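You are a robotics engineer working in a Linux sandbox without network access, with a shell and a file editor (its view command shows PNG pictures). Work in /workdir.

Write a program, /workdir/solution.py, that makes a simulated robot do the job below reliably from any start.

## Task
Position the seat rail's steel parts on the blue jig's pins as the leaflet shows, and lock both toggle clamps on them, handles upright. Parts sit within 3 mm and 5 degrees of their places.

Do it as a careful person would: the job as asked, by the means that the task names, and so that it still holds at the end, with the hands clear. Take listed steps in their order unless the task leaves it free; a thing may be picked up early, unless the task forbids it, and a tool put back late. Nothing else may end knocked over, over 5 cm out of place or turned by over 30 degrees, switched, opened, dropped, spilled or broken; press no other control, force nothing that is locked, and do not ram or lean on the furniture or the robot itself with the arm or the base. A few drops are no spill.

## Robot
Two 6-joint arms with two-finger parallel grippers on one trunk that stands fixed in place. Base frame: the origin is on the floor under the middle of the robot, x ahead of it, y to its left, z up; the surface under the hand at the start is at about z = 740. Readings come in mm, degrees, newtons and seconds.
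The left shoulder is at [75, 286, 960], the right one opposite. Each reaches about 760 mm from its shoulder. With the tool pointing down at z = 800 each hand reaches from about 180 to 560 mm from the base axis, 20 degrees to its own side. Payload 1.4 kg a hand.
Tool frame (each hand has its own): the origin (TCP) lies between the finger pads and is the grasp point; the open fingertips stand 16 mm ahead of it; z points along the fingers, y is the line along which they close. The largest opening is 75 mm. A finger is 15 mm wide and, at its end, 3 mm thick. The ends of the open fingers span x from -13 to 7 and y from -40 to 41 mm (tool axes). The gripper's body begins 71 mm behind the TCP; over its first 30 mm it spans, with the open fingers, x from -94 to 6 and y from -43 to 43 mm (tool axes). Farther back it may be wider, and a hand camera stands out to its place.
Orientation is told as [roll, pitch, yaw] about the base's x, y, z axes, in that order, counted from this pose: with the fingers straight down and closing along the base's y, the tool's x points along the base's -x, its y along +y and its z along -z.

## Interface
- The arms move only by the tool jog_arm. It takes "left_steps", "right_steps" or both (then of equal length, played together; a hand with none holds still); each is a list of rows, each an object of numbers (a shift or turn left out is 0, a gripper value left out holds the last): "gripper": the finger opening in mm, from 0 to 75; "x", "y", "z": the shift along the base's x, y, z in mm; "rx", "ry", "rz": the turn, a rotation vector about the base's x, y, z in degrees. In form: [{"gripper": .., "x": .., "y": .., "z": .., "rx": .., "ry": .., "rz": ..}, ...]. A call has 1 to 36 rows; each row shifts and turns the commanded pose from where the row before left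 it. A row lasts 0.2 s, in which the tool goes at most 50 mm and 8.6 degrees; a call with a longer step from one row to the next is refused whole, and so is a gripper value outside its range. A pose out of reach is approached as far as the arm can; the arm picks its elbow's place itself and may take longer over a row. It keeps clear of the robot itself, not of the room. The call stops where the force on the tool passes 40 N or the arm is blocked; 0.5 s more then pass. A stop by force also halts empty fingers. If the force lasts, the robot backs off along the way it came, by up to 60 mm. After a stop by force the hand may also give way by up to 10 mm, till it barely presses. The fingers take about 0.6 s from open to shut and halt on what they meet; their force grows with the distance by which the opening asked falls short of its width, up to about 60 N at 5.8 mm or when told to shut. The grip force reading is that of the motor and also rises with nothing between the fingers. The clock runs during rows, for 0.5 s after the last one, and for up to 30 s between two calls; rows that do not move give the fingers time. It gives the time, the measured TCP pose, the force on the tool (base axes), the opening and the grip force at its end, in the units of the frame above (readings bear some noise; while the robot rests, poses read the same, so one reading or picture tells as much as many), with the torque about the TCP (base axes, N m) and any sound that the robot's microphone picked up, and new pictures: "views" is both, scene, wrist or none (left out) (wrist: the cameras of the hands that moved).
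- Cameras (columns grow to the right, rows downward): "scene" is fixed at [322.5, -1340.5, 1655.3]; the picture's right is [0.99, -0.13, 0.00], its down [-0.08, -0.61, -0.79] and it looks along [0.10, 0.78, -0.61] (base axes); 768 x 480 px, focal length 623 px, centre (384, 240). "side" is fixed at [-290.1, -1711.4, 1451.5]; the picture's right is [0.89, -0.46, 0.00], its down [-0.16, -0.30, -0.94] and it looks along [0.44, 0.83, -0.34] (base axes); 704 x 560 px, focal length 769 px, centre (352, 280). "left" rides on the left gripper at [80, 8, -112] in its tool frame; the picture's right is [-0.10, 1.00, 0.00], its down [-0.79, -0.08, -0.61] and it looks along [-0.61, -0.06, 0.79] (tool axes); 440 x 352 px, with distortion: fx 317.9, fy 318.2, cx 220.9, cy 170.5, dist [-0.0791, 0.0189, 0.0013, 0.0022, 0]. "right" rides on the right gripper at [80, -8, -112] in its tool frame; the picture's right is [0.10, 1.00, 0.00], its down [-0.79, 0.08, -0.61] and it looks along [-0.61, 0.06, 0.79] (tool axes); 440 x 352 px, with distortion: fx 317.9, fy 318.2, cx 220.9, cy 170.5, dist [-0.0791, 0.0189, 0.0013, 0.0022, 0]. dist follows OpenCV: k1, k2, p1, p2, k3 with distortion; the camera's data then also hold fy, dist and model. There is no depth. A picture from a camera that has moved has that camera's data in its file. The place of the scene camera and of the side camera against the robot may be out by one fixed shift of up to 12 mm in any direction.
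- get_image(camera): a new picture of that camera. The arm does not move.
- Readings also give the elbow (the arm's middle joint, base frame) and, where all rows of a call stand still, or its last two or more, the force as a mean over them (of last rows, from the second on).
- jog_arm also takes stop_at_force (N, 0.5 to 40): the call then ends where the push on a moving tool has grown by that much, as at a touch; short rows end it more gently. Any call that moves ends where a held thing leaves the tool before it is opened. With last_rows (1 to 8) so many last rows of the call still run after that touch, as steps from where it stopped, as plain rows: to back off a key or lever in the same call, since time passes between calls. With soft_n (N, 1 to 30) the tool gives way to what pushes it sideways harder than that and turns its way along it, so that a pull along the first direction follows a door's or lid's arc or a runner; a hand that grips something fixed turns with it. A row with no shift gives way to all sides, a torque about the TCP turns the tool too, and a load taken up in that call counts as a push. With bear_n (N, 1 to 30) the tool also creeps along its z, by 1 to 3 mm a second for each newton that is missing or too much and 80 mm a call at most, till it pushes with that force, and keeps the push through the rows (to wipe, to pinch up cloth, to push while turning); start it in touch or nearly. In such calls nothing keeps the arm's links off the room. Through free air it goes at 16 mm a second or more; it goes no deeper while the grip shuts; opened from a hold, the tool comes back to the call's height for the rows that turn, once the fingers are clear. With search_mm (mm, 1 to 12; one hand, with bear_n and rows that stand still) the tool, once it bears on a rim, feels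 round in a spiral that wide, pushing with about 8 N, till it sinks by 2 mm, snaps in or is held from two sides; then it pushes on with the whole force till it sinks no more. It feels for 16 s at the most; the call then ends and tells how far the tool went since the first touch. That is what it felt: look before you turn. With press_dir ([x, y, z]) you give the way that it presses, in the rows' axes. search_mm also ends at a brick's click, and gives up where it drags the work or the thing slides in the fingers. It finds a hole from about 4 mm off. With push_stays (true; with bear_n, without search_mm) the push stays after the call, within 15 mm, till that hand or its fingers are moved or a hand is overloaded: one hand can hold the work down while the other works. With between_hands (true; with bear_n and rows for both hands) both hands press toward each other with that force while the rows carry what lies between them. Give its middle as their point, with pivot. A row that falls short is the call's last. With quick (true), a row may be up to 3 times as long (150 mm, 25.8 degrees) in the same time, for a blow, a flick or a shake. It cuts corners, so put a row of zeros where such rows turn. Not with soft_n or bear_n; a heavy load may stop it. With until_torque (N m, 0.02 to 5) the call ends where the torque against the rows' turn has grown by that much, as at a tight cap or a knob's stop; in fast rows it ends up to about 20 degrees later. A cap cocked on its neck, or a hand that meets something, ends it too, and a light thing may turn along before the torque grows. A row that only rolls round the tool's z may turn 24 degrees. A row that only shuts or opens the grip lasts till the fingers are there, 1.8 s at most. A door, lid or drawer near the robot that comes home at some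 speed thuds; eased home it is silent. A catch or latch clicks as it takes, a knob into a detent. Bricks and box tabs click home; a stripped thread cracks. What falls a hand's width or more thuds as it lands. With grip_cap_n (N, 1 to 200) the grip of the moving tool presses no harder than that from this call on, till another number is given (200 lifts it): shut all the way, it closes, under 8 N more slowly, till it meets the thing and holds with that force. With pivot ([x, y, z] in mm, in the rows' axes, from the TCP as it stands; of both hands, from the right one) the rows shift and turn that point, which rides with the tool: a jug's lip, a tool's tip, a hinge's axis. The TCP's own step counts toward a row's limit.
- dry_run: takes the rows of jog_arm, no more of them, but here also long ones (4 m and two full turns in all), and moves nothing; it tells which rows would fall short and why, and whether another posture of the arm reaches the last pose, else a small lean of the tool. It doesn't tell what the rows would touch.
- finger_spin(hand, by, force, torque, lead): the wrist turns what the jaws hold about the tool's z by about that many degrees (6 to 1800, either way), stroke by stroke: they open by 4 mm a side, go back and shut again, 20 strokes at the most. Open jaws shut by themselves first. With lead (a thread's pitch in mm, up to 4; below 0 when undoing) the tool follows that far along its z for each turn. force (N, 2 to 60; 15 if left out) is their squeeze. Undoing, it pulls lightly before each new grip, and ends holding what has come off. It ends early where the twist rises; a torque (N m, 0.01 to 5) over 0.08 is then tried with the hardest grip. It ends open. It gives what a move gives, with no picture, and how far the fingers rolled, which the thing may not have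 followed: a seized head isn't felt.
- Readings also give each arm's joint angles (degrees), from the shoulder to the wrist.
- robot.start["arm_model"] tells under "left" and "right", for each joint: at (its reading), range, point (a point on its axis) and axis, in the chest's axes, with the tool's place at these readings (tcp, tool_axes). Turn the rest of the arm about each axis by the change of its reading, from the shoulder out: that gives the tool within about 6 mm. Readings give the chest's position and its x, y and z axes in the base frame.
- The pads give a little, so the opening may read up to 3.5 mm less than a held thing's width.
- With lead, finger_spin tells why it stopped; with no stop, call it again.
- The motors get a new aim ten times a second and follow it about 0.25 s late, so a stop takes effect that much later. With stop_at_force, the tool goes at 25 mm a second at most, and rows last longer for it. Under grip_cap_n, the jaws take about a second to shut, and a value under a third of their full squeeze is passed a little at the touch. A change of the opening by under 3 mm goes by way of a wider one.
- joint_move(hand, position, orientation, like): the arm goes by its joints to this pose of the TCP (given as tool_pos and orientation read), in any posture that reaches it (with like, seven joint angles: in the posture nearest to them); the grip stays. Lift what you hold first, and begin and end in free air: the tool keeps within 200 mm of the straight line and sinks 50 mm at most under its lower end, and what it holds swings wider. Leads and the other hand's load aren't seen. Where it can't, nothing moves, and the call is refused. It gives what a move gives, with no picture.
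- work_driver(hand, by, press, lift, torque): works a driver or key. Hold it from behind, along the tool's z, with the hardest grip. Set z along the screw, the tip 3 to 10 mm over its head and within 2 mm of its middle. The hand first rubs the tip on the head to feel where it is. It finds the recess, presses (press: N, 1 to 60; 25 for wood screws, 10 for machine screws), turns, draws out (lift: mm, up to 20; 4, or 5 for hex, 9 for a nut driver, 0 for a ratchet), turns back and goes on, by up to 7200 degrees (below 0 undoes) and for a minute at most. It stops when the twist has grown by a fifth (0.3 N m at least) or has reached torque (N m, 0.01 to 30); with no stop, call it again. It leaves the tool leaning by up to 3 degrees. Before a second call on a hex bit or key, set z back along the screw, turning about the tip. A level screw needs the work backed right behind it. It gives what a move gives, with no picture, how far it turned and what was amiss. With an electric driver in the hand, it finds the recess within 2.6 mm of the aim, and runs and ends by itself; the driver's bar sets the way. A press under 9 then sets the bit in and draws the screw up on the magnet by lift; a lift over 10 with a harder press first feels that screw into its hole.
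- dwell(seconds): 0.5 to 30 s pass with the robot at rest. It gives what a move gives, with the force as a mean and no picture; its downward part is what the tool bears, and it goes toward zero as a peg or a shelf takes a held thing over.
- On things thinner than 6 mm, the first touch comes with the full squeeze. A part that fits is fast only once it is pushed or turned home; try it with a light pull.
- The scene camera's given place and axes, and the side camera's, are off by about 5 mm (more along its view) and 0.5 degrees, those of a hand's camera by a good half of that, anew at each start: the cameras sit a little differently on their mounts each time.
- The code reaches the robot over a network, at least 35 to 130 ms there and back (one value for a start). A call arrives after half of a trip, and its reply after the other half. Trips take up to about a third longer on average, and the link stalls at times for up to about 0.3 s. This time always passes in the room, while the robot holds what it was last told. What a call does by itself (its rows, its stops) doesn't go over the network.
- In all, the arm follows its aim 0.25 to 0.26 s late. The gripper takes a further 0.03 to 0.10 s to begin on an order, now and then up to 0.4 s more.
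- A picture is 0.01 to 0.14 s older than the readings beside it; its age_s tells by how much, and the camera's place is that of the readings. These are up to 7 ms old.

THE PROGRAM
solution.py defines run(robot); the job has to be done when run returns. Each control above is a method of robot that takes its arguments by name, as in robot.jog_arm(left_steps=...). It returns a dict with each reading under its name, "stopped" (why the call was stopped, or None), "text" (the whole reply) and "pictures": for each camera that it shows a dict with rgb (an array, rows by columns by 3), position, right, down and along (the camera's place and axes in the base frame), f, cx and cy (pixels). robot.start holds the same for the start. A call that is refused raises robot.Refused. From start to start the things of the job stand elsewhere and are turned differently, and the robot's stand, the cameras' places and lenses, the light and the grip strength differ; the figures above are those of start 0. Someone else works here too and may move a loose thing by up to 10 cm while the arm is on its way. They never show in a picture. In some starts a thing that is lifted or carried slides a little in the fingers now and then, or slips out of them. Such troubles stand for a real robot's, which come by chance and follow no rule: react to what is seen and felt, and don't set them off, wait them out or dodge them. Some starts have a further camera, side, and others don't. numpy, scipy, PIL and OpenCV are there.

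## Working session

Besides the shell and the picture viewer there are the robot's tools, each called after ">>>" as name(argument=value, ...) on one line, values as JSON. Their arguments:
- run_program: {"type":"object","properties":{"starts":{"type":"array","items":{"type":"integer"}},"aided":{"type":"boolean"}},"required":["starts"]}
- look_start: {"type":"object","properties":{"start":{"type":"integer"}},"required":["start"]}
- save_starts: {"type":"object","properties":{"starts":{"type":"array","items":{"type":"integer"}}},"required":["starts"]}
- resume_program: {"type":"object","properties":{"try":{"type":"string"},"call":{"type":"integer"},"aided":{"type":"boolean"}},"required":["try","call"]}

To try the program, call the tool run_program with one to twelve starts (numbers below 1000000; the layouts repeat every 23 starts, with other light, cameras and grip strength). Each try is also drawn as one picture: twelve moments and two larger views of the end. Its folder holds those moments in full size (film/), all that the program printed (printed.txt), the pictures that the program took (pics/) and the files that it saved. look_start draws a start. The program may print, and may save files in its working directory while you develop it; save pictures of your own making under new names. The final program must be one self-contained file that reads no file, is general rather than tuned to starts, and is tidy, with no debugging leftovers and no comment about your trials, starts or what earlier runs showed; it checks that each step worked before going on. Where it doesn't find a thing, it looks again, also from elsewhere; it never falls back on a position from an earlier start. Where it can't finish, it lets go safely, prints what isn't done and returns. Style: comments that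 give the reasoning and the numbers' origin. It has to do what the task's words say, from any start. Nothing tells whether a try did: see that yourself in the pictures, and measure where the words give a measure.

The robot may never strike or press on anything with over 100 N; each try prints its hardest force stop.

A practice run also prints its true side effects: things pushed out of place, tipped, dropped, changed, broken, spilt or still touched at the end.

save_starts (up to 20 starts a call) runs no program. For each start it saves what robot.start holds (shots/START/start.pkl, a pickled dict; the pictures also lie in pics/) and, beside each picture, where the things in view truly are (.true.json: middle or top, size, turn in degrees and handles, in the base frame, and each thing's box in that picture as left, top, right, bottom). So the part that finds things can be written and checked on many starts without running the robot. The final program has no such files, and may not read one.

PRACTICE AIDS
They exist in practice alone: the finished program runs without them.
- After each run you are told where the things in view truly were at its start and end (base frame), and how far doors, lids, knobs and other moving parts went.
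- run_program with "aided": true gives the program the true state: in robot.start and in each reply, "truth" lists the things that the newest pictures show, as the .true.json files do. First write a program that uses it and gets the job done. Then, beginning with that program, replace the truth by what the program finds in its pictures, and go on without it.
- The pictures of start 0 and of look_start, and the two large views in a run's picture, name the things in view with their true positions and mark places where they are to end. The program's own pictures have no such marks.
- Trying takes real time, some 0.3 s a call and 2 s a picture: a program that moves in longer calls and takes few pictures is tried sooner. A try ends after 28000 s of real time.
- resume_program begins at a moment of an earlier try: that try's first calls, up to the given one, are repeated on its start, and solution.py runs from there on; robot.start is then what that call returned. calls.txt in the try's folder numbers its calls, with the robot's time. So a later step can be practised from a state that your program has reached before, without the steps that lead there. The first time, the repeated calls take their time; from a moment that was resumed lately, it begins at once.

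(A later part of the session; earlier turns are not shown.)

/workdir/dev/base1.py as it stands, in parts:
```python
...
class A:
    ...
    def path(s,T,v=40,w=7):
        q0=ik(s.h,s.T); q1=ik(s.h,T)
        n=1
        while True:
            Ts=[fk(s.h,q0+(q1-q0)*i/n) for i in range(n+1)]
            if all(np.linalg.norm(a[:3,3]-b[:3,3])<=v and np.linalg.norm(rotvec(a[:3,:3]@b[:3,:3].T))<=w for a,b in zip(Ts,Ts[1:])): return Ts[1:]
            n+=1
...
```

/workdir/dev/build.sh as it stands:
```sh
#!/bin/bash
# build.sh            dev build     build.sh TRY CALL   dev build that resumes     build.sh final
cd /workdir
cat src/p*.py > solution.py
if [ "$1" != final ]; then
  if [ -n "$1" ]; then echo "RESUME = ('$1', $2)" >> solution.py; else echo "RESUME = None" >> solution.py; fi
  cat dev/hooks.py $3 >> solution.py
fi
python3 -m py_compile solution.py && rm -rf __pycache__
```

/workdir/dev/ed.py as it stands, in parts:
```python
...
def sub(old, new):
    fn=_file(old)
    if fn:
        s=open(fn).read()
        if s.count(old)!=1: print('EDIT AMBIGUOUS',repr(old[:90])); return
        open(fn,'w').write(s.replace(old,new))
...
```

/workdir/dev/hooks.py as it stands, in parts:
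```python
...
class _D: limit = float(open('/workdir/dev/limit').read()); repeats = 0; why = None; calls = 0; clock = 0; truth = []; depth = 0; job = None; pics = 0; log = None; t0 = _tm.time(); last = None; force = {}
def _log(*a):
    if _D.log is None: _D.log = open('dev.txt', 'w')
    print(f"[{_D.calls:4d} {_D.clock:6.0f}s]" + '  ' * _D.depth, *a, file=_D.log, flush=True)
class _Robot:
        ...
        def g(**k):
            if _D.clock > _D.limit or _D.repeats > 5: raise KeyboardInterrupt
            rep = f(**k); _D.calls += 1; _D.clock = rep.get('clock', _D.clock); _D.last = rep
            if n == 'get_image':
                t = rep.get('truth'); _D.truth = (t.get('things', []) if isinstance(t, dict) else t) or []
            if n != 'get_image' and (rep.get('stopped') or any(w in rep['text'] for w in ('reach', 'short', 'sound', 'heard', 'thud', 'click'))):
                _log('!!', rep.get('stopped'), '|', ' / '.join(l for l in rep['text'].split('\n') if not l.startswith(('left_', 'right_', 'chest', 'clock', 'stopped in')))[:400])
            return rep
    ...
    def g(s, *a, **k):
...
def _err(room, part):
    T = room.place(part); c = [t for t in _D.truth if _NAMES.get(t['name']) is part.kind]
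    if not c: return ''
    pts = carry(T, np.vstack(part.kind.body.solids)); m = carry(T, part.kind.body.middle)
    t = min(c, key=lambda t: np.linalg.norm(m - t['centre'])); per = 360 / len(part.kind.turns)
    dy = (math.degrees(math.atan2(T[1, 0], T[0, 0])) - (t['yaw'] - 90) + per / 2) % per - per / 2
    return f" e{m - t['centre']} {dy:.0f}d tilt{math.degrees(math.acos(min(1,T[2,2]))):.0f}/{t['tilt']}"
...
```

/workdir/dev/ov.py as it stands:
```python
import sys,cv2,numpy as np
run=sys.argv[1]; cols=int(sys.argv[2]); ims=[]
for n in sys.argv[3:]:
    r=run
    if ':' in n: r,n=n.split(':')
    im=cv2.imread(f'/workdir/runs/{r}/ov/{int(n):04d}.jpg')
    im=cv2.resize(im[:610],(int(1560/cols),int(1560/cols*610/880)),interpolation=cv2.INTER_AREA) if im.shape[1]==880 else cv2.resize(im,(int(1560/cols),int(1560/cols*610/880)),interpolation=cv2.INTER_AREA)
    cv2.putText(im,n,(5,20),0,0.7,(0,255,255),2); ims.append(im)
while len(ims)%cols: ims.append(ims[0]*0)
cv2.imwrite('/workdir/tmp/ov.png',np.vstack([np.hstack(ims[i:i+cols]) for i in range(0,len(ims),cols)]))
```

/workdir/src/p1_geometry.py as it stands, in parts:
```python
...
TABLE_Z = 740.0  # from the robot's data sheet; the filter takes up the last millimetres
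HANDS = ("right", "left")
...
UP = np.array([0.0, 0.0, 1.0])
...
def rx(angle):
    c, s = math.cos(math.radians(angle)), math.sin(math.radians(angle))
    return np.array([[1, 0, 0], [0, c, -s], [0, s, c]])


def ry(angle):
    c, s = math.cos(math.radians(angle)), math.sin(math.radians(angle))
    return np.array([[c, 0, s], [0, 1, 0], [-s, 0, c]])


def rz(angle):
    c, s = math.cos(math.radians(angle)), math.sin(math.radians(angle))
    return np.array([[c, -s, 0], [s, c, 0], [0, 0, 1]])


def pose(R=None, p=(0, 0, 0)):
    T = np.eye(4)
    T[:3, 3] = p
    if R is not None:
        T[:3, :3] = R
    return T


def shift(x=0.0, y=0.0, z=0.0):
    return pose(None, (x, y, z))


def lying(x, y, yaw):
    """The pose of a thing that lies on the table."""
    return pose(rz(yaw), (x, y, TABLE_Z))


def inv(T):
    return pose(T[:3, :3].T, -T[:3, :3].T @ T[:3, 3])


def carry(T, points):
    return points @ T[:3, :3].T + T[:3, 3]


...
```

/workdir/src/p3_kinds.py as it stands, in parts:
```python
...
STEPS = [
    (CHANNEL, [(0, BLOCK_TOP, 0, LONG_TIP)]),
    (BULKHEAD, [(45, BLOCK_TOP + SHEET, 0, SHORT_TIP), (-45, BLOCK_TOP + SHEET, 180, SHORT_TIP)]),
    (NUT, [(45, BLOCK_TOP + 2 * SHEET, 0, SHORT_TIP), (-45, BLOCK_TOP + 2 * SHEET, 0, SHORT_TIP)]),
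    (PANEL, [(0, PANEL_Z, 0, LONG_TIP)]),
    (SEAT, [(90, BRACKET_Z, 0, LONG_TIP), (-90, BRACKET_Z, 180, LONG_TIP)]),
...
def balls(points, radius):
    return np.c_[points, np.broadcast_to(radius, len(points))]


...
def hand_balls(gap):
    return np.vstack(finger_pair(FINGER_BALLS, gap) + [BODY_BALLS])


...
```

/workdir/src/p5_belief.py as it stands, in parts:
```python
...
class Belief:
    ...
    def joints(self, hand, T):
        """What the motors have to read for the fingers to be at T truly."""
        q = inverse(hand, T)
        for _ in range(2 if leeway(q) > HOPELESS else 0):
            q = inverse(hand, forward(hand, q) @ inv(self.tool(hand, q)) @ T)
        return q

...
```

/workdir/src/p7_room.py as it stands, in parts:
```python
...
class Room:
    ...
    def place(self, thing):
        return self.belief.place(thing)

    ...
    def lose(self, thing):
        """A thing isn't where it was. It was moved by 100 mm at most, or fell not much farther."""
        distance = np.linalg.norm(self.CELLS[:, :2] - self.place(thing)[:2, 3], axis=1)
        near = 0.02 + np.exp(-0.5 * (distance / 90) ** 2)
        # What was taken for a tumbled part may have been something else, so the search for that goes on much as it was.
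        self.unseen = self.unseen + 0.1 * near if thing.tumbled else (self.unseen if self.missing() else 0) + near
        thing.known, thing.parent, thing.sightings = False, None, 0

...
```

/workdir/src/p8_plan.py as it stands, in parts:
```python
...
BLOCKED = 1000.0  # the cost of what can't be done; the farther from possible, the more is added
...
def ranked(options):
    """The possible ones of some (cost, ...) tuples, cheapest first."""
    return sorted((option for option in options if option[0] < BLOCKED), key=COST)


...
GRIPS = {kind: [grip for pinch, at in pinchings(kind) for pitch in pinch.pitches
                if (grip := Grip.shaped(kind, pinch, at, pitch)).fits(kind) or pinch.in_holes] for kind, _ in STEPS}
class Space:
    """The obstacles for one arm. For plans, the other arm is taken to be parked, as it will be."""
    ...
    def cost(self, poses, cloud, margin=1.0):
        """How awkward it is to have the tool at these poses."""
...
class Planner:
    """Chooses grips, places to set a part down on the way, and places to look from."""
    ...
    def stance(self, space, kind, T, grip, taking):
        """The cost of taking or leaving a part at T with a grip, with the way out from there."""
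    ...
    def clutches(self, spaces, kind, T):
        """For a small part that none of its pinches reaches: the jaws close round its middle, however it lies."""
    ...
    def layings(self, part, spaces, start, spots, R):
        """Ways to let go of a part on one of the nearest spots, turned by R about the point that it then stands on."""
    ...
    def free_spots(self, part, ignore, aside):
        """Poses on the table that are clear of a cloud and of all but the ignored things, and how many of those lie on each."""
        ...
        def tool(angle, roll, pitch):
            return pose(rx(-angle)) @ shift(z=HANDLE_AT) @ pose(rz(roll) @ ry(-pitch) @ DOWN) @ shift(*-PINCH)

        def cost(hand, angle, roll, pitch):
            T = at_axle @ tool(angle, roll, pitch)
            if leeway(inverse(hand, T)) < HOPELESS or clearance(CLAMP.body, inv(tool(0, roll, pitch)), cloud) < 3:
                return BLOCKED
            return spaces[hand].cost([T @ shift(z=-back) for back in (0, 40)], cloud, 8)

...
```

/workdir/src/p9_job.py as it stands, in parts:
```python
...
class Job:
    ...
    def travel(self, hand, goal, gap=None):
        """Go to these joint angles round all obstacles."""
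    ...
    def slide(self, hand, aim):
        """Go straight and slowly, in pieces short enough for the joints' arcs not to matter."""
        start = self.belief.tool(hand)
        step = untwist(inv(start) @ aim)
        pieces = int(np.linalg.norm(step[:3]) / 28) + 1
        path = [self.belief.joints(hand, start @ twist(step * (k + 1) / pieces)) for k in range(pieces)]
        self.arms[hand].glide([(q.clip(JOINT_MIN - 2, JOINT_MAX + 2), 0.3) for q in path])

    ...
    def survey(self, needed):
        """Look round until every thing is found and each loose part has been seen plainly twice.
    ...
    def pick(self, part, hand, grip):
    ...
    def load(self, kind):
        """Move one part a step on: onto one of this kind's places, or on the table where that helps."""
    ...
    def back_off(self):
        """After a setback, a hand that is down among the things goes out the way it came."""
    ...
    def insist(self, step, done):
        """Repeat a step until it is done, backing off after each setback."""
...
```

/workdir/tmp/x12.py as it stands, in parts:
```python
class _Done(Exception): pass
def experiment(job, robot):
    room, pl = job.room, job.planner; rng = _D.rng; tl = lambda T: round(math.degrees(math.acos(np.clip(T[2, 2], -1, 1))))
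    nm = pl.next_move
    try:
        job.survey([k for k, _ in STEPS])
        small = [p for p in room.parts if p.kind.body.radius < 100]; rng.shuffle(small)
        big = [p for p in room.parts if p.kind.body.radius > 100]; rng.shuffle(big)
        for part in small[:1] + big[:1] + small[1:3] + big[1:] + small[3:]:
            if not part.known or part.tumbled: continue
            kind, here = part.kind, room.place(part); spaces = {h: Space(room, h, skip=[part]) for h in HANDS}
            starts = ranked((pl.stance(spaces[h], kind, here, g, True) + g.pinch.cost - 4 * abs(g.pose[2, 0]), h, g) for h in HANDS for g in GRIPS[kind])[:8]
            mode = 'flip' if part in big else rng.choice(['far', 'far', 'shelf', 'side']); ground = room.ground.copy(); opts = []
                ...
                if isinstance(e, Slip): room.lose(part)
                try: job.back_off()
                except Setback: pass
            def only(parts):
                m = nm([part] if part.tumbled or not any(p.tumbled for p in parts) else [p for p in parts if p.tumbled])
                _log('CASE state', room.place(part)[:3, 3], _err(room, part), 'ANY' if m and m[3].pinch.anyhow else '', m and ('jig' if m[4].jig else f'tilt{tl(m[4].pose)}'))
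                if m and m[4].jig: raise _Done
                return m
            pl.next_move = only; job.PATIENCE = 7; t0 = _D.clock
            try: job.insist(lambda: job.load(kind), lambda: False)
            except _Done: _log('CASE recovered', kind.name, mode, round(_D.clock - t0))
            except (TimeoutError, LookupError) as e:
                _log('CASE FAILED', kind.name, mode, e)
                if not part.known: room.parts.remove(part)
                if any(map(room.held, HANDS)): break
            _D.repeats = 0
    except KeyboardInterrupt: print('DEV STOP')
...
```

```bash
cd /workdir; sed -n 236,470p src/p8_plan.py
```

```text
        """For a part that is far off, hemmed in or tumbled: grips that come askew, leaning or at a slant."""
        def make(choice, genes):
            pinch, at = choice
            tipped = math.degrees(math.atan2(*(T @ at)[2, [0, 2]]))  # about the closing axis
            return Grip.shaped(kind, pinch, at, *(genes * (45, pinch.skew, pinch.skew / 2, 60, 2) + (9 - tipped, 0, 0, tipped, 2)))

        return self.breed(spaces, kind, T, make, [(pinch, at) for pinch, at in pinchings(kind) if not pinch.in_holes], 5)

    def clutches(self, spaces, kind, T):
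        """For a small part that none of its pinches reaches: the jaws close round its middle, however it lies."""
        def make(heading, genes):
            turn, lean, pitch, slant, aside, up = genes * (25, 15, 70, 75, 0.3, 0.12) + (heading, 0, 0, 0, 0.5, 0.12)
            level = inv(T) @ pose(rz(turn))
            points = carry(inv(level), kind.skin)
            size = np.ptp(points, axis=0)
            pinch = Pinch(points.min(0) + size * (aside, 0.5, up) + 2 * UP, 0, min(size[1], 61), 0, 15 * abs(aside - 0.5), anyhow=True)
            return Grip.shaped(kind, pinch, level @ pose(rx(lean), pinch.spot), pitch, slant=slant)

        return self.breed(spaces, kind, T, make, range(0, 360, 45), 6)

    def next_move(self, parts):
        """The best next move toward getting one of these parts onto the jig: (cost, part, hand, grip, place), or None."""
        room = self.room
        for odd in (False, True):
            moves = ranked(move for part in parts for move in self.moves(part, odd))
            if moves:
                return moves[0]
        # Other loose parts may be in the way. Then one of them is laid aside first.
        for part in [part for part in parts if part.parent not in HANDS]:
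            others = [other for other in room.loose() if other is not part]
            for _, _, _, grip, place in self.moves(part, True, ignore=others):
                there, hand = self.pose_of(place), hand_balls(grip.wide)
                needed = np.vstack([carry_balls(room.place(part) @ grip.coming, hand), carry_balls(there @ grip.pose, hand),
                                    balls(carry(there, part.kind.skin), self.SPACING - 5)])
                for other in others:
                    if clearance(other.kind.body, room.place(other), needed) < 5:
                        for move in self.moves(other, True, aside=needed):
                            return move
            for move in self.hauls(part):
                return move
        return None

    def moves(self, part, odd, ignore=(), aside=None):
        """The best move of a part, if it has one: to its place, or else, or if it is to go aside from a cloud, on the table."""
        room, kind, here = self.room, part.kind, self.room.place(part)
        spaces = {hand: Space(room, hand, skip=[part, *ignore]) for hand in HANDS}
        plain = [(hand, grip) for hand in HANDS for grip in GRIPS[kind]]
        if part.parent in HANDS:
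            starts = [(0.0, part.parent, Grip(inv(here) @ self.belief.tool(part.parent), part.grip.pinch))]
        else:
            starts = ranked((grip.cost + self.stance(spaces[hand], kind, here, grip, True), hand, grip) for hand, grip in plain)
            if not (starts and starts[0][0] < self.TIGHT):
                starts = ranked(starts + self.odd_grips(spaces, kind, here)) if odd else []
            # What has failed once may well fail again.
            starts = ranked((cost + 3 * sum(hand == used and grip.like(old) for used, old in part.tried), hand, grip) for cost, hand, grip in starts)
        if not starts:
            return []

        goals, known = [Place(place.pose @ turn, place.jig, place.through) for place in room.vacant(kind) for turn in kind.turns], {}

        def finish(hand, grip):
            """The cost of leaving the part at the best of its places. Symmetric grips come to the same poses there."""
            keys = [(hand, *(goal.pose @ grip.pose).round(1).flat) for goal in goals]
            for key, goal in zip(keys, goals):
                if key not in known:
                    known[key] = self.stance(spaces[hand], kind, self.pose_of(goal), grip, False) + self.RISK * grip.pinch.sloping
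            return min(zip(map(known.get, keys), goals), key=COST)

        options, to_go = [], np.array([finish(hand, grip)[0] for hand, grip in plain])
        for cost, hand, grip in starts if aside is None else []:
            more, goal = finish(hand, grip)
            options.append((cost + more, hand, grip, goal))
        if not any(option[0] < starts[0][0] + self.DETOUR + to_go.min() for option in options):
            spots, crowding = self.free_spots(part, ignore, aside)
            options += self.detours(part, spaces, starts, plain, to_go, spots, crowding)
            options = ranked(options) or self.rightings(part, spaces, starts, spots)
        return [(cost, part, *rest) for cost, *rest in ranked(options)[:1]]

    def detours(self, part, spaces, starts, plain, ends, spots, crowding):
        """A move to a spot on the table from which other grips, by way of one more spot at most, get the part to its place."""
        kind, here, grips = part.kind, self.room.place(part), [start[1:] for start in starts] + plain
        # The cost of each grip at each spot is guessed from its reach, and worked out when the best chain needs it.
        spare = np.array([leeway(inverse(hand, spots @ grip.pose)) for hand, grip in grips])
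        table, exact = np.where(spare > 0, 3 + 6 * np.exp(-spare.clip(0) / 8), BLOCKED), np.zeros(spare.shape, bool)
        first, own = (np.array(costs)[:, None] for costs in ([start[0] for start in starts], [grip.cost for _, grip in plain]))
        distance = np.linalg.norm(spots[:, :3, 3] - here[:3, 3], axis=1)
        halt = self.DETOUR * (1 + 2 * crowding) + distance / 300
        first = first + np.outer([grip.pinch.sloping for _, _, grip in starts], self.RISK * distance / 500)
        for rounds in range(400 if len(spots) else 0):
            guess = table + ~exact * (rounds / 100)  # ever less hope in the untried
            lay, take = guess[:len(starts)] + halt, guess[len(starts):]
            last = own + take + ends[:, None]
            second = take + halt + last.min(0)
            onward = own + take + np.minimum(ends, second.min(1))[:, None]
            total = first + lay + onward.min(0)
            start, spot = np.unravel_index(total.argmin(), total.shape)
            if total[start, spot] >= BLOCKED:
                break
            k = onward[:, spot].argmin()
            chain = [(start, spot), (len(starts) + k, spot)]
            if second[k].min() < ends[k]:
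                chain += [(len(starts) + k, second[k].argmin()), (len(starts) + last[:, second[k].argmin()].argmin(), second[k].argmin())]
            link = next((link for link in chain if not exact[link]), None)
            if link is None:
                return [(total[start, spot], *grips[start], Place(spots[spot]))]
            hand, grip = grips[link[0]]
            table[link], exact[link] = self.stance(spaces[hand], kind, spots[link[1]], grip, link[0] >= len(starts)), True
        return []

    def layings(self, part, spaces, start, spots, R):
        """Ways to let go of a part on one of the nearest spots, turned by R about the point that it then stands on."""
        (cost, hand, grip), kind, here = start, part.kind, self.room.place(part)
        space, foot = spaces[hand], min(kind.skin, key=lambda point: R[2] @ point)
        poses, options = spots @ pose(R, foot * (1, 1, 0) - R @ foot), []
        for T in sorted(poses[leeway(inverse(hand, poses @ grip.pose)) > 8], key=lambda T: apart(T, here))[:30]:
            out = [T @ grip.pose @ shift(z=-share * kind.body.radius) for share in (0.4, 0.8, 1.2)]
            more = max(self.stance(space, kind, T, grip, False), space.cost(out, hand_balls(grip.wide)),
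                       space.cost([shift(z=10) @ T @ grip.pose], balls(carry(inv(grip.pose), kind.skin), 0), 5))
            options.append((cost + more, hand, grip, Place(T)))
        return ranked(options)

    def rightings(self, part, spaces, starts, spots):
        """A part that lies on its side or back is set down on an edge, as near upright as the hand allows, to tip over the rest."""
        for tilt in range(10, int(math.degrees(math.acos(self.room.place(part)[2, 2].clip(-1, 1)))) - 30, 10):
            turns = [Rotation.from_rotvec(tilt * unit(np.cross(UP, grip.pose[:3, 2])), degrees=True).as_matrix() for _, _, grip in starts]
            if options := [option for start, R in zip(starts, turns) for option in self.layings(part, spaces, start, spots, R)]:
                return options
        return []

    def hauls(self, part):
        """The last resort: moves of a part, turned as it is, to where a hand has room all round it."""
        here, spaces = self.room.place(part), {hand: Space(self.room, hand, skip=[part]) for hand in HANDS}
        for start in self.clutches(spaces, part.kind, here):
            spots = self.free_spots(part, (), None)[0]
            roomy = [spaces[start[1]].cost([spot @ pose(DOWN, 60 * UP)], balls([(0, 0, 0)], 50)) < 1.5 for spot in spots]
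            for cost, *rest in self.layings(part, spaces, start, spots[roomy], here[:3, :3]):
                yield cost, part, *rest

    def free_spots(self, part, ignore, aside):
        """Poses on the table that are clear of a cloud and of all but the ignored things, and how many of those lie on each."""
        room, body = self.room, part.kind.body
        skin, spots = part.kind.skin[::3], self.SPOTS
        # A part may overhang the known table a little.
        corners = (inv(room.place(room.jig)) @ spots @ np.c_[0.5 * box(*np.c_[body.low, body.high].flat), np.ones(8)].T)[:, :2]
        spots = spots[((corners > room.ground[0, :, None]) & (corners < room.ground[1, :, None])).all((1, 2))]

        def touch(other, T):
            local = inv(T) @ spots
            near = other.distance(local[:, :3, 3]) < body.radius + 2 * self.SPACING
            points = local[near, :3] @ np.c_[skin, np.ones(len(skin))].T
            near[near] = [other.distance(cloud.T).min() < self.SPACING for cloud in points]
            return near

        for solid in room.solids(skip=[part, *ignore]) + [(SHELF, shift(z=TABLE_Z - SHELF.middle[2]))]:  # nor under the shelf
            spots = spots[~touch(*solid)]
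        spots = spots[:1500]
        if aside is not None:
            spots = spots[[clearance(body, spot, aside) > self.SPACING for spot in spots]]
        return spots, sum(touch(other.kind.body, room.place(other)) for other in ignore)

    def swing(self, clamp, axle):
        """How to take a clamp's handle and swing it up: (hand, the tool's pose on the axle for each angle of the handle)."""
        now, options = self.room.angle(clamp, axle), []
        at_axle = self.room.place(self.room.jig) @ axle
        spaces, cloud = {hand: Space(self.room, hand, skip=[clamp]) for hand in HANDS}, hand_balls(HANDLE + 14)

        def tool(angle, roll, pitch):
            return pose(rx(-angle)) @ shift(z=HANDLE_AT) @ pose(rz(roll) @ ry(-pitch) @ DOWN) @ shift(*-PINCH)

        def cost(hand, angle, roll, pitch):
            T = at_axle @ tool(angle, roll, pitch)
            if leeway(inverse(hand, T)) < HOPELESS or clearance(CLAMP.body, inv(tool(0, roll, pitch)), cloud) < 3:
                return BLOCKED
            return spaces[hand].cost([T @ shift(z=-back) for back in (0, 40)], cloud, 8)

        # The pads let the round handle turn about their closing axis, but not gladly: the less, the better.
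        for hand, roll in itertools.product(HANDS, range(0, 360, 15)):
            firsts, lasts = (ranked((cost(hand, angle, roll, pitch), pitch) for pitch in range(-100, 101, 10)) for angle in (now, 0))
            options += [(a + b + ((first - last) / 50) ** 2, hand, roll, first, last) for a, first in firsts for b, last in lasts]
        for _, hand, roll, first, last in ranked(options):
            def arc(angle):
                return tool(angle, roll, np.interp(angle, (0, max(now, 1)), (last, first)))

            if spaces[hand].cost([at_axle @ arc(angle) for angle in np.linspace(-5, now, 9)], cloud, 8) < BLOCKED:
                return hand, arc
        raise Setback("a clamp's handle is out of reach")

    def viewpoints(self, hand, thing, R, distance, margin):
        """Joints that show a thing, with the tool about that far off and turned about as R."""
        room, space, cloud = self.room, Space(self.room, hand), hand_balls(75)
        here, others = room.place(thing), room.solids(skip=[thing])
        for spread in np.linspace(0, 1.5, 150):
            turned = twist(np.r_[0, 0, 0, RANDOM.normal(0, spread, 3) * (20, 20, 50)])[:3, :3] @ R
            # The free part of the picture, beyond the fingers, lies about a ray 23 degrees from the tool's axis.
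            ahead = distance + 100 * spread * RANDOM.random()
            T = pose(turned, carry(here, thing.kind.centre) - turned @ (min(0, 33 - 0.42 * ahead), 0, ahead))
            if space.cost([T], cloud, margin) < BLOCKED:
                C = inv(T @ MOUNT[hand])
                if Trace(room.lenses[hand], thing.kind, C @ here, [(body, C @ S) for body, S in others]).share > 0.45:
                    yield self.belief.joints(hand, T)

    def lookouts(self, wanted, hands, margin):
        """Poses of either hand, best first, by how much of the wanted cells they show: (hand, joints)."""
        room, options, wanted = self.room, [], wanted + 1e-9
        fallen = any(thing.grip for thing in room.missing())  # such a part may lie on the jig, and is harder to tell
        farthest = 0.7 * room.NEAR if fallen else room.NEAR
        for body, T in room.solids(skip=[part for part in room.parts if part.sightings < 2] + [room.jig] * fallen):
            wanted = wanted * np.where(body.distance(carry(inv(T), room.CELLS + (0, 0, 5))) < 10, 1e-3, 1)
        cells, wanted = room.CELLS[wanted > 0.02 * wanted.max()], wanted[wanted > 0.02 * wanted.max()]
        for hand in hands:
            space, view = Space(room, hand), room.lenses[hand]
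            for _ in range(120):
                point = cells[RANDOM.choice(len(cells), p=wanted / wanted.sum())]
                heading = math.degrees(math.atan2(point[1] + 300 * SIDE[hand], point[0] - 60))
                R = rz(heading + RANDOM.uniform(-110, 110)) @ ry(RANDOM.uniform(-35, 35)) @ DOWN
                T = pose(R, point - R @ (MOUNT[hand][:3, 3] + RANDOM.uniform(0.6, 0.96) * farthest * np.array([-0.4, 0, 0.92])))
                q = self.belief.joints(hand, T)
                if leeway(q) > 2 and space.gaps(q, hand_balls(75)).min() > margin:
                    C = T @ MOUNT[hand]
                    seen = carry(inv(C), cells)
                    # A cell counts if a part on it would be in view whole, and near enough to be told.
                    shown = np.all([view.shows(seen + step) for step in ((30, 30, 0), (-30, -30, 0), (30, -30, 0), (-30, 30, 0))], axis=0)
                    shown &= np.linalg.norm(seen, axis=1) < farthest - 10
                    for body, into, _ in space.solids:
                        if body.radius > 150 and shown.any():
                            shown[shown] = ~body.hides(carry(into, C[:3, 3]), carry(into, cells[shown] + (0, 0, 15 if fallen else 5)))
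                    effort = np.linalg.norm((q - self.belief.q[hand]) * Space.LEVERS)
                    options.append((wanted @ shown / (1 + effort / 2000), hand, q))
        return [option[1:] for option in sorted(options, key=lambda option: -option[0])]
```

```bash
cd /workdir; cat dev/ed.py; python3 -c "
import scipy; print(scipy.__version__)
from scipy.spatial.transform import Rotation
import numpy as np
for v in ([0,0,1.],[0,0,-1.],[0,1.,0],[.6,0,.8]): print(Rotation.align_vectors([0,0,1.],v)[0].as_rotvec(degrees=True))"
python3 - <<'E'
s=open('/workdir/tmp/x12.py').read()
s=s.replace("    nm = pl.next_move\n","    _nm = Planner.next_move; nm = lambda parts: _nm(pl, parts)\n")
s=s.replace("pl.next_move = only;","Planner.next_move = lambda s, parts: only(parts);")
open('/workdir/tmp/x12.py','w').write(s)
E
sed -n 1,60p src/p7_room.py
```

```text
import glob as _g
def _file(text):
    fs=[f for f in sorted(_g.glob('/workdir/src/p*.py')) if text in open(f).read()]
    if len(fs)!=1: print('EDIT FAILED',len(fs),repr(text[:90])); return None
    return fs[0]
def sub(old, new):
    fn=_file(old)
    if fn:
        s=open(fn).read()
        if s.count(old)!=1: print('EDIT AMBIGUOUS',repr(old[:90])); return
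        open(fn,'w').write(s.replace(old,new))
def between(a, b, new):
    fn=_file(a)
    if fn:
        s=open(fn).read(); i=s.index(a); j=s.find(b,i) if b else len(s)
        if j<0 or s.count(a)!=1: print('EDIT END FAILED',repr(a[:60]),repr(b)); return
        open(fn,'w').write(s[:i]+new+s[j:])
1.16.1
[0. 0. 0.]
[   0. -180.    0.]
[90.  0.  0.]
[  0.         -36.86989765   0.        ]
# ------------------------------------------------------------------------------ room

class Place:
    """Where a part is to go: on the jig, with its pins' tips standing that far through it, or on the table."""

    def __init__(self, T, jig=None, through=0.0):
        self.pose, self.jig, self.through, self.level = T, jig, through, T[2, 2] > 0.99


class Room:
    """The things of the job: finds them, keeps track of them and tells how near an arm comes to them."""

    # The table in front of the robot's shelf, as far as the arms could reach.
    CELLS = np.array([(x, y, TABLE_Z) for x in range(170, 840, 20) for y in range(-760, 761, 20)])
    ZONE = Body([box(160, 850, -770, 770, TABLE_Z, TABLE_Z + 40)])
    NEAR = 500.0  # a hand's camera tells the small parts apart up to this distance
    SLID = np.array([4, 1.5, 4, 4, 8, 4])  # how far a part may slide in the fingers between two looks

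    def __init__(self, robot, arms):
        self.robot, self.arms = robot, arms
        self.belief = Belief({hand: arm.q for hand, arm in arms.items()})
        self.jig, self.leaflet, self.clamps = Thing(JIG), Thing(LEAFLET), [Thing(CLAMP), Thing(CLAMP)]
        self.parts = [Thing(kind) for kind, places in STEPS for _ in places]
        self.unseen = np.ones(len(self.CELLS))  # how likely each cell is to hold a missing thing
        self.ground = np.zeros((2, 2))  # a rectangle that is sure to be table, as two corners in the jig's frame
        self.places = {kind: [Place(pose(rz(turn), (0, y, z)), self.jig, tip - z - kind.holes[0, 2]) for y, z, turn, tip in spots]
                       for kind, spots in STEPS}
        self.loaded = {}  # each part that has been seen to sit on the jig, and its place
        self.jig_views = dict.fromkeys(HANDS, 0)
        self.lenses = {hand: View(hand, robot.start["pictures"][hand]) for hand in HANDS}  # for planning views
        for view in self.lenses.values():
            self.mask_hand(view)

    def place(self, thing):
        return self.belief.place(thing)

    def angle(self, clamp, axle):
        """How far a clamp's handle is from upright."""
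        up = (inv(self.place(self.jig) @ axle) @ self.place(clamp))[:3, 2]
        return math.degrees(math.atan2(up[1], up[2]))

    def missing(self):
        return [thing for thing in [self.jig, self.leaflet] + self.parts if not thing.known]

    def held(self, hand):
        return next((part for part in self.parts if part.known and part.parent == hand), None)

    def lose(self, thing):
        """A thing isn't where it was. It was moved by 100 mm at most, or fell not much farther."""
        distance = np.linalg.norm(self.CELLS[:, :2] - self.place(thing)[:2, 3], axis=1)
        near = 0.02 + np.exp(-0.5 * (distance / 90) ** 2)
        # What was taken for a tumbled part may have been something else, so the search for that goes on much as it was.
        self.unseen = self.unseen + 0.1 * near if thing.tumbled else (self.unseen if self.missing() else 0) + near
        thing.known, thing.parent, thing.sightings = False, None, 0

    def vacant(self, kind):
        return [place for place in self.places[kind] if place not in self.loaded.values()]

    def loose(self):
        return [part for part in self.parts if part.known and part.parent is None]
```

```bash
cd /workdir; python3 - <<'E'
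import sys; sys.path.insert(0,'dev')
from ed import *
sub('''        for start in self.clutches(spaces, part.kind, here):
            spots = self.free_spots(part, (), None)[0]
''','''        spots, tilt = self.free_spots(part, (), None)[0], Rotation.align_vectors(UP, here[2, :3])[0].as_matrix()
        for start in self.clutches(spaces, part.kind, here):
''')
sub("self.layings(part, spaces, start, spots[roomy], here[:3, :3])","self.layings(part, spaces, start, spots[roomy], tilt)")
sub("moves of a part, turned as it is, to where","moves of a part, tilted as it is, to where")
E
echo 700 > dev/limit; dev/build.sh "" "" tmp/x12.py
```

```text
(no output)
```

>>> run_program(starts=[2], aided=true)

```text
start 2: the program ran to its end; ended at 174 s after 55 calls; force stops 0; side effects: none; picture: runs/046_start2/film.png
truly, at the start (base frame, mm): deep rail channel middle [291.0, 80.0, 753.0], turned 88.0 degrees; shallow closing panel middle [349.0, -655.0, 748.0], turned 72.0 degrees; dark bulkhead middle [251.0, -299.0, 751.0], turned 103.0 degrees; weld nut middle [237.0, -179.0, 745.0], turned 101.0 degrees; seat bracket middle [590.0, 73.0, 759.0], turned 156.0 degrees; dark bulkhead middle [297.0, -145.0, 751.0], turned -110.0 degrees; weld nut middle [525.0, -211.0, 745.0], turned -125.0 degrees; seat bracket middle [525.0, -531.0, 759.0], turned -110.0 degrees; belt bracket middle [280.0, -416.0, 757.0], turned 150.0 degrees; yellow toggle clamp arm middle [432.0, -409.0, 891.0], turned to 88.0 degrees (shut -3.0, open 91.0); red toggle clamp arm middle [432.0, -91.0, 891.0], turned to 88.0 degrees (shut -3.0, open 91.0); red toggle clamp middle [432.0, -27.0, 851.0], turned to 88.0 degrees (shut 0.0, open 88.0); yellow toggle clamp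 middle [432.0, -473.0, 851.0], turned to 88.0 degrees (shut 0.0, open 88.0); leaflet middle [724.0, -230.0, 873.0], turned -84.0 degrees
truly, at the end (base frame, mm): deep rail channel middle [291.0, 80.0, 753.0], turned 88.0 degrees; shallow closing panel middle [349.0, -655.0, 748.0], turned 72.0 degrees; dark bulkhead middle [251.0, -299.0, 751.0], turned 103.0 degrees; weld nut middle [237.0, -179.0, 745.0], turned 101.0 degrees; seat bracket middle [548.0, -266.0, 760.0], turned -170.0 degrees; dark bulkhead middle [297.0, -145.0, 751.0], turned -110.0 degrees; weld nut middle [525.0, -211.0, 745.0], turned -125.0 degrees; seat bracket middle [525.0, -531.0, 759.0], turned -110.0 degrees; belt bracket middle [280.0, -416.0, 757.0], turned 150.0 degrees; red toggle clamp arm middle [432.0, -91.0, 891.0], turned to 88.0 degrees (shut -3.0, open 91.0); yellow toggle clamp arm middle [432.0, -409.0, 891.0], turned to 88.0 degrees (shut -3.0, open 91.0); red toggle clamp middle [432.0, -27.0, 851.0], turned to 88.0 degrees (shut 0.0, open 88.0); yellow toggle clamp middle [432.0, -473.0, 851.0], turned to 88.0 degrees (shut 0.0, open 88.0); leaflet middle [724.0, -230.0, 873.0], turned -84.0 degrees
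truly, parts that move: yellow toggle clamp arm turns from -3 (shut) to 91 (open) degrees: 88 at the start, 88 to 88 on the way, 88 at the end; red toggle clamp arm turns from -3 (shut) to 91 (open) degrees: 88 at the start, 88 to 88 on the way, 88 at the end; red toggle clamp turns from 0 (shut) to 88 (open) degrees: 88 at the start, 88 to 88 on the way, 88 at the end; yellow toggle clamp turns from 0 (shut) to 88 (open) degrees: 88 at the start, 88 to 88 on the way, 88 at the end
END 173.4
```

```bash
cd /workdir; W=230 dev/lg 046_start2 0 100 'nudge|travel|settle' | tail -50
```

```text
[0] survey
[3] look scene: jig q0.81 sh0.8 s1; chann q0.87 sh1.0 s1 e[8.6 3 -0.1] -0d tilt0/0; panel q0.83 sh1.0 s4 e[6.2 3.5 -0.3] 0d tilt0/0 missing ['bulk', 'bulk', 'nut', 'nut', 'seat', 'seat', 'belt']
[4] look side: jig q0.81 sh1.0 s1; panel q0.75 sh1.0 s2 e[6 2.6 -0.3] 0d tilt0/0 missing ['bulk', 'bulk', 'nut', 'nut', 'seat', 'seat', 'belt']
[6] look right: jig q0.80 sh0.8 s3; bulkh q0.69 sh0.8 s0 e[6.7 0.3 0.2] -0d tilt0/0; bulkh q0.75 sh0.8 s0 e[6.2 1 0.2] 0d tilt0/0; nut q0.94 sh1.0 s0 e[6.5 0.9 -0.2] -1d tilt0/0; nut q0.85 sh1.0 s0 e[5.8 0.7 -0.2] -1d tilt0/0; bel
[8] look right: jig q0.80 sh0.7 s1 missing ['seat', 'seat']
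[11] look left: jig q0.82 sh0.6 s3; panel q0.80 sh1.0 s2 e[4.1 0.8 -0.3] 0d tilt0/0 missing ['seat', 'seat']
[13] look left: jig q0.78 sh0.8 s1; panel q0.81 sh0.9 s0 e[4.1 0.7 -0.4] 0d tilt0/0 missing ['seat', 'seat']
[16] look right: jig q0.73 sh0.1 s5; panel q0.76 sh0.7 s5 e[4.4 0.7 -0.4] 0d tilt0/0; seat q0.79 sh0.8 s0 e[3.6 1.4 0.6] 0d tilt0/0 missing ['seat']
[18] look right: jig q0.68 sh0.1 s3 missing ['seat']
[21] look left: jig q0.79 sh0.2 s2 missing ['seat']
[23] look left: jig q0.78 sh1.0 s2; chann q0.85 sh0.9 s3 e[5.5 0.3 -0.2] 0d tilt0/0 missing ['seat']
[25] look left: jig q0.76 sh1.0 s1 missing ['seat']
[27] look left: seat q0.78 sh1.0 s1 e[4.9 3.2 0.5] 0d tilt0/0
[30] look left: jig q0.74 sh0.9 s1
[30] CASE none bulkhead far
[30] CASE none panel flip
[30] CASE none seat bracket far
[30] CASE none nut side
[30] CASE none channel flip
[30] CASE none nut side
[30] CASE none bulkhead far
[30] CASE none belt bracket side
[30] CASE setup seat bracket side [562.9 -287.7 766.1] 87
[30] pick seat bracket right grip(w1.6 pitch50)
[31] look_at right seat bracket 129.2
[33] look right: seat q0.83 sh1.0 s6 e[5.7 2.4 0.5] 0d tilt0/0
[35] look right: 
[38] slide miss [-2.5 -1.3 -1.2 0.2 -0.2 -0.1] F[-4.8 -1.6 -0.6]
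[40] grip 0 cap 200 -> 1.2 59.1N
[41] slide miss [-1.1 -0.7 1.3 -0 -0.2 -0.2] F[4.2 0.4 -0.8]
[42] look right: seat * q0.74 sh0.7 s0 e[6.7 2.9 0.5] -1d tilt0/0
[42] put seat bracket right table[562.9 -287.7 766.1]@111
[45] look right: jig q0.79 sh0.2 s4; seat * q0.79 sh0.7 s1 e[4.8 -1.1 -2.6] 9d tilt87/87
[48] slide miss [2.9 -1.9 -4.4 0.6 -0 0.5] F[-3 -1.6 0.4]
[49] press tol 1.0 miss [0.9 -0 ]
[50] grip 15.6 cap 200 -> 15.8 0.1N
[51] slide miss [0.9 -0.4 1.5 -0.1 0 0.4] F[-0.7 -0.1 0.4]
[51] survey
[53] look right: jig q0.82 sh0.1 s1; seat q0.74 sh0.9 s1 e[7.6 0.6 -3.8] 177d tilt107/107
[55] look right: jig q0.79 sh0.3 s4
[55] next_move [561.5 -283.6 764.1] -> 18.1 seat bracket right grip(w1.6 pitch73 askew[2 -0 1.] way[-0.7 0 0.7]) jig[0 90 64.]@0
[55] CASE state [561.5 -283.6 764.1] e[6.3 0.1 -1.6] 177d tilt107/107 jig
[55] CASE recovered seat bracket side 14
```

```bash
cd /workdir; cat > tmp/x13.py <<'E'
class _Done(Exception): pass
def experiment(job, robot):
    room, pl = job.room, job.planner; rng = _D.rng; tl = lambda T: round(math.degrees(math.acos(np.clip(T[2, 2], -1, 1))))
    _nm = Planner.next_move; nm = lambda parts: _nm(pl, parts)
    try:
        job.survey([k for k, _ in STEPS])
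        small = [p for p in room.parts if p.kind.body.radius < 100]; rng.shuffle(small)
        big = [p for p in room.parts if p.kind.body.radius > 100]; rng.shuffle(big)
        for part in small[:2] + big[:1] + small[2:4] + big[1:] + small[4:]:
            if not part.known or part.tumbled: continue
            kind, here = part.kind, room.place(part); spaces = {h: Space(room, h, skip=[part]) for h in HANDS}
            starts = ranked((pl.stance(spaces[h], kind, here, g, True) + g.pinch.cost - 4 * abs(g.pose[2, 0]), h, g) for h in HANDS for g in GRIPS[kind])[:8]
            mode = 'flip' if part in big else rng.choice(['far', 'far', 'side']); ground = room.ground.copy(); opts = []
            if mode == 'far':
                pl.SPOTS = np.array([lying(*s) for s in rng.uniform((630, -450, 0), (720, 300, 360), (4000, 3))]); room.ground[:, 0] = -400, 400
            pl.SPACING = 30; spots = pl.free_spots(part, (), None)[0]; room.ground = ground; pl.__dict__.pop('SPOTS', None); del pl.SPACING
            for _ in range(3000 if len(spots) and starts else 0):
                _, hand, grip = starts[rng.integers(len(starts))]
                R = ry(rng.choice([-1, 1]) * rng.uniform(112, 135)) if mode == 'flip' else rz(a := rng.uniform(0, 360)) @ rx(rng.uniform(70, 130)) @ rz(-a)
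                T = spots[rng.integers(len(spots))] @ pose(R); T = shift(z=TABLE_Z + (rng.uniform(8, 25) if mode == 'flip' else rng.uniform(15, 70)) - carry(T, kind.skin)[:, 2].min()) @ T
                cloud = np.vstack([hand_balls(grip.wide), balls(carry(inv(grip.pose), kind.skin), 0)])
                if spaces[hand].cost([T @ grip.pose], cloud, 7) < BLOCKED and spaces[hand].cost([T @ grip.pose @ shift(z=-40)], hand_balls(75), 7) < BLOCKED: opts = [1]; break
            if not opts: _log('CASE none', kind.name, mode); continue
            _log('CASE setup', kind.name, mode, T[:3, 3], tl(T))
            try:
                job.pick(part, hand, grip); job.travel(hand, job.belief.joints(hand, T @ grip.pose)); job.arms[hand].grip(grip.wide); job.arms[hand].load = None
                room.lose(part); job.slide(hand, job.belief.tool(hand) @ shift(z=-40)); job.slide(hand, shift(z=40) @ job.belief.tool(hand))
            except Setback as e:
                _log('setup failed', e)
                if isinstance(e, Slip): room.lose(part)
                try: job.back_off()
                except Setback: pass
            def only(parts):
                m = nm([part] if part.tumbled or not any(p.tumbled for p in parts) else [p for p in parts if p.tumbled])
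                _log('CASE state', room.place(part)[:3, 3], _err(room, part), 'ANY' if m and m[3].pinch.anyhow else '', m and ('jig' if m[4].jig else f'tilt{tl(m[4].pose)}'))
                if m and m[4].jig: raise _Done
                return m
            Planner.next_move = lambda s, parts: only(parts); job.PATIENCE = 7; t0 = _D.clock
            try: job.insist(lambda: job.load(kind), lambda: False)
            except _Done: _log('CASE recovered', kind.name, mode, round(_D.clock - t0))
            except (TimeoutError, LookupError) as e:
                _log('CASE FAILED', kind.name, mode, e)
                if not part.known: room.parts.remove(part)
                if any(map(room.held, HANDS)): break
            _D.repeats = 0
    except KeyboardInterrupt: print('DEV STOP')
    except Exception: _log(_tb.format_exc()); print(_tb.format_exc()[-600:])
    print('END', _D.clock)
E
echo 900 > dev/limit; dev/build.sh "" "" tmp/x13.py
```

```text
(no output)
```

>>> run_program(starts=[2], aided=true)

```text
start 2: the program ran to its end; ended at 903 s after 262 calls; force stops 0; side effects: none; picture: runs/047_start2/film.png
truly, at the start (base frame, mm): deep rail channel middle [291.0, 80.0, 753.0], turned 88.0 degrees; shallow closing panel middle [349.0, -655.0, 748.0], turned 72.0 degrees; dark bulkhead middle [251.0, -299.0, 751.0], turned 103.0 degrees; weld nut middle [237.0, -179.0, 745.0], turned 101.0 degrees; seat bracket middle [590.0, 73.0, 759.0], turned 156.0 degrees; dark bulkhead middle [297.0, -145.0, 751.0], turned -110.0 degrees; weld nut middle [525.0, -211.0, 745.0], turned -125.0 degrees; seat bracket middle [525.0, -531.0, 759.0], turned -110.0 degrees; belt bracket middle [280.0, -416.0, 757.0], turned 150.0 degrees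; yellow toggle clamp arm middle [432.0, -409.0, 891.0], turned to 88.0 degrees (shut -3.0, open 91.0); red toggle clamp arm middle [432.0, -91.0, 891.0], turned to 88.0 degrees (shut -3.0, open 91.0); red toggle clamp middle [432.0, -27.0, 851.0], turned to 88.0 degrees (shut 0.0, open 88.0); yellow toggle clamp middle [432.0, -473.0, 851.0], turned to 88.0 degrees (shut 0.0, open 88.0); leaflet middle [724.0, -230.0, 873.0], turned -84.0 degrees
truly, at the end (base frame, mm): deep rail channel middle [291.0, 80.0, 753.0], turned 88.0 degrees; shallow closing panel middle [349.0, -655.0, 748.0], turned 72.0 degrees; dark bulkhead middle [653.0, -23.0, 754.0], turned -151.0 degrees; weld nut middle [769.0, 203.0, 749.0], turned 24.0 degrees; seat bracket middle [517.0, 131.0, 759.0], turned -3.0 degrees; dark bulkhead middle [496.0, -3.0, 751.0], turned 76.0 degrees; weld nut middle [525.0, -211.0, 745.0], turned -125.0 degrees; seat bracket middle [560.0, -82.0, 759.0], turned 90.0 degrees; belt bracket middle [280.0, -416.0, 757.0], turned 150.0 degrees; yellow toggle clamp arm middle [432.0, -409.0, 891.0], turned to 88.0 degrees (shut -3.0, open 91.0); yellow toggle clamp middle [432.0, -473.0, 851.0], turned to 88.0 degrees (shut 0.0, open 88.0); red toggle clamp middle [432.0, -27.0, 851.0], turned to 88.0 degrees (shut 0.0, open 88.0); red toggle clamp arm middle [432.0, -91.0, 891.0], turned to 88.0 degrees (shut -3.0, open 91.0)
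truly, parts that move: yellow toggle clamp arm turns from -3 (shut) to 91 (open) degrees: 88 at the start, 88 to 88 on the way, 88 at the end; red toggle clamp arm turns from -3 (shut) to 91 (open) degrees: 88 at the start, 88 to 88 on the way, 88 at the end; red toggle clamp turns from 0 (shut) to 88 (open) degrees: 88 at the start, 88 to 88 on the way, 88 at the end; yellow toggle clamp turns from 0 (shut) to 88 (open) degrees: 88 at the start, 88 to 88 on the way, 88 at the end
Trying again: the seat bracket isn't where it was
Trying again: no way to move the bulkhead is within reach
Trying again: no way to move the nut is within reach
Trying again: the nut lies otherwise than it seemed
Trying again: the nut isn't where it was
DEV STOP
END 903.0
```

```bash
cd /workdir; grep -E 'CASE|SETBACK|setup failed|!!' runs/047_start2/dev.txt | cut -c1-200
```

```text
[  31     89s] CASE setup seat bracket far [713.4 108.7 826.1] 87
[  54    156s] CASE state [731.  121.4 782.2]  e[8.5 4.3 7.7] -173d tilt136/107  tilt80
[  56    171s] pick SETBACK the seat bracket isn't where it was
[  60    186s] CASE state [757.9 129.4 764.5]  e[3.6 2.2 0.7] 177d tilt101/107  tilt10
[  85    259s] CASE state [518.5 132.6 739.8]  e[5.5 1.4 0.4] -0d tilt0/0  jig
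[  85    259s] CASE recovered seat bracket far 122
[  85    259s] CASE setup bulkhead side [393.8  86.7 834.4] 75
[ 108    331s] CASE state [500.6  -4.  740. ]  e[5.1 1.2 0.2] 1d tilt0/0  jig
[ 108    331s] CASE recovered bulkhead side 18
[ 108    331s] CASE none channel flip
[ 108    331s] CASE setup seat bracket far [683.1  96.4 823.6] 80
[ 133    418s] CASE state [620.4 118.8 764.6]  e[ 6.5  1.8 -0.6] 179d tilt152/152  tilt60
[ 160    516s] CASE state [565.5 -85.  739.8]  e[5.4 1.  0.4] 1d tilt0/0  jig
[ 160    516s] CASE recovered seat bracket far 117
[ 160    516s] CASE setup bulkhead far [650.2  46.4 820.7] 81
[ 181    581s] CASE state [659.5 -18.9 743.8]  e[4.6 4.  1. ] -0d tilt5/5  None
[ 185    608s] CASE state [502.3  -4.6 738.5]  e[ 6.9  1.  -1.4] 0d tilt2/0  jig
[ 185    608s] CASE recovered bulkhead far 45
[ 185    608s] CASE none panel flip
[ 185    608s] CASE none nut far
[ 185    608s] CASE setup nut far [693.9 190.1 819.6] 87
[ 208    682s] CASE state [776.1 199.3 750.5]  e[6.3 1.  1.3] 19d tilt92/90  None
[ 217    712s] CASE state [ 378.6 -199.2  764.9]  e[-141.6   11.9   20. ] 6d tilt89/0  tilt40
[ 219    730s] pick SETBACK the nut lies otherwise than it seemed
[ 219    730s] CASE state [ 374.7 -197.   763.5]  e[-145.5   14.    18.5] 6d tilt89/0  tilt50
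[ 221    746s] pick SETBACK the nut isn't where it was
```

```bash
cd /workdir; grep -oE '^\[ *[0-9]+ +[0-9]+s\] *[a-z_]+ .*cpu [0-9.]+' runs/047_start2/dev.txt | awk '{c=$NF; if (c>4) print substr($0,1,60), c}'; ls -la --time-style=full-iso runs/047_start2/ov/*.jpg | awk '{print $7,$9}' | sed 's/\.[0-9]* .*\// /' | tr '\n' ' ' | cut -c1-2500; python3 dev/ov.py 047_start2 2 179 181 206 208 2>&1 | tail -1
```

```text
[  54    156s] next_move [731.  121.4 782.2] -> 27.3 seat br 9.1
[  60    186s] next_move [757.9 129.4 764.5] -> 7.0 seat bra 4.4
[ 133    418s] next_move [620.4 118.8 764.6] -> 28.9 seat br 10.6
[ 181    581s] next_move NONE (0 calls, cpu 14.1 14.1
[ 183    599s]   look left: jig q0.72 sh0.3 s1; bulkh q0.74  5.6
[ 217    712s] next_move [ 378.6 -199.2  764.9] -> 19.5 nut  14.0
[ 219    730s] next_move [ 374.7 -197.   763.5] -> 22.3 nut  12.8
15:35:04 0003.jpg 15:35:08 0004.jpg 15:35:18 0006.jpg 15:35:27 0008.jpg 15:35:43 0012.jpg 15:35:50 0014.jpg 15:35:58 0016.jpg 15:36:03 0018.jpg 15:36:12 0021.jpg 15:36:18 0023.jpg 15:36:27 0026.jpg 15:36:32 0028.jpg 15:36:42 0031.jpg 15:36:46 0033.jpg 15:36:50 0035.jpg 15:37:14 0043.jpg 15:37:43 0050.jpg 15:37:53 0052.jpg 15:37:58 0054.jpg 15:38:21 0056.jpg 15:38:32 0058.jpg 15:38:38 0060.jpg 15:38:51 0062.jpg 15:38:55 0064.jpg 15:39:21 0072.jpg 15:39:44 0075.jpg 15:40:16 0083.jpg 15:40:22 0085.jpg 15:40:34 0088.jpg 15:40:40 0090.jpg 15:40:59 0097.jpg 15:41:38 0106.jpg 15:41:44 0108.jpg 15:41:57 0111.jpg 15:42:01 0113.jpg 15:42:19 0120.jpg 15:43:12 0131.jpg 15:43:16 0133.jpg 15:43:46 0137.jpg 15:43:50 0139.jpg 15:44:13 0147.jpg 15:44:29 0150.jpg 15:45:02 0158.jpg 15:45:09 0160.jpg 15:45:16 0162.jpg 15:45:19 0164.jpg 15:45:34 0171.jpg 15:46:11 0179.jpg 15:46:18 0181.jpg 15:46:50 0183.jpg 15:46:57 0185.jpg 15:47:11 0187.jpg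 15:47:16 0189.jpg 15:47:32 0196.jpg 15:48:04 0204.jpg 15:48:12 0206.jpg 15:48:17 0208.jpg 15:48:33 0211.jpg 15:48:40 0213.jpg 15:48:47 0215.jpg 15:48:53 0217.jpg 15:49:21 0219.jpg 15:49:46 0221.jpg 15:49:53 0223.jpg 15:50:03 0225.jpg 15:50:13 0227.jpg 15:50:20 0229.jpg 15:50:29 0231.jpg 15:50:36 0233.jpg 15:50:44 0235.jpg 15:50:50 0237.jpg 15:50:57 0239.jpg 15:51:07 0241.jpg 15:51:15 0243.jpg 15:51:18 0244.jpg 15:51:29 0246.jpg 15:51:38 0248.jpg 15:51:46 0250.jpg 15:52:00 0253.jpg 15:52:07 0255.jpg 15:52:20 0257.jpg 15:52:26 0259.jpg 15:52:36 0261.jpg 
```

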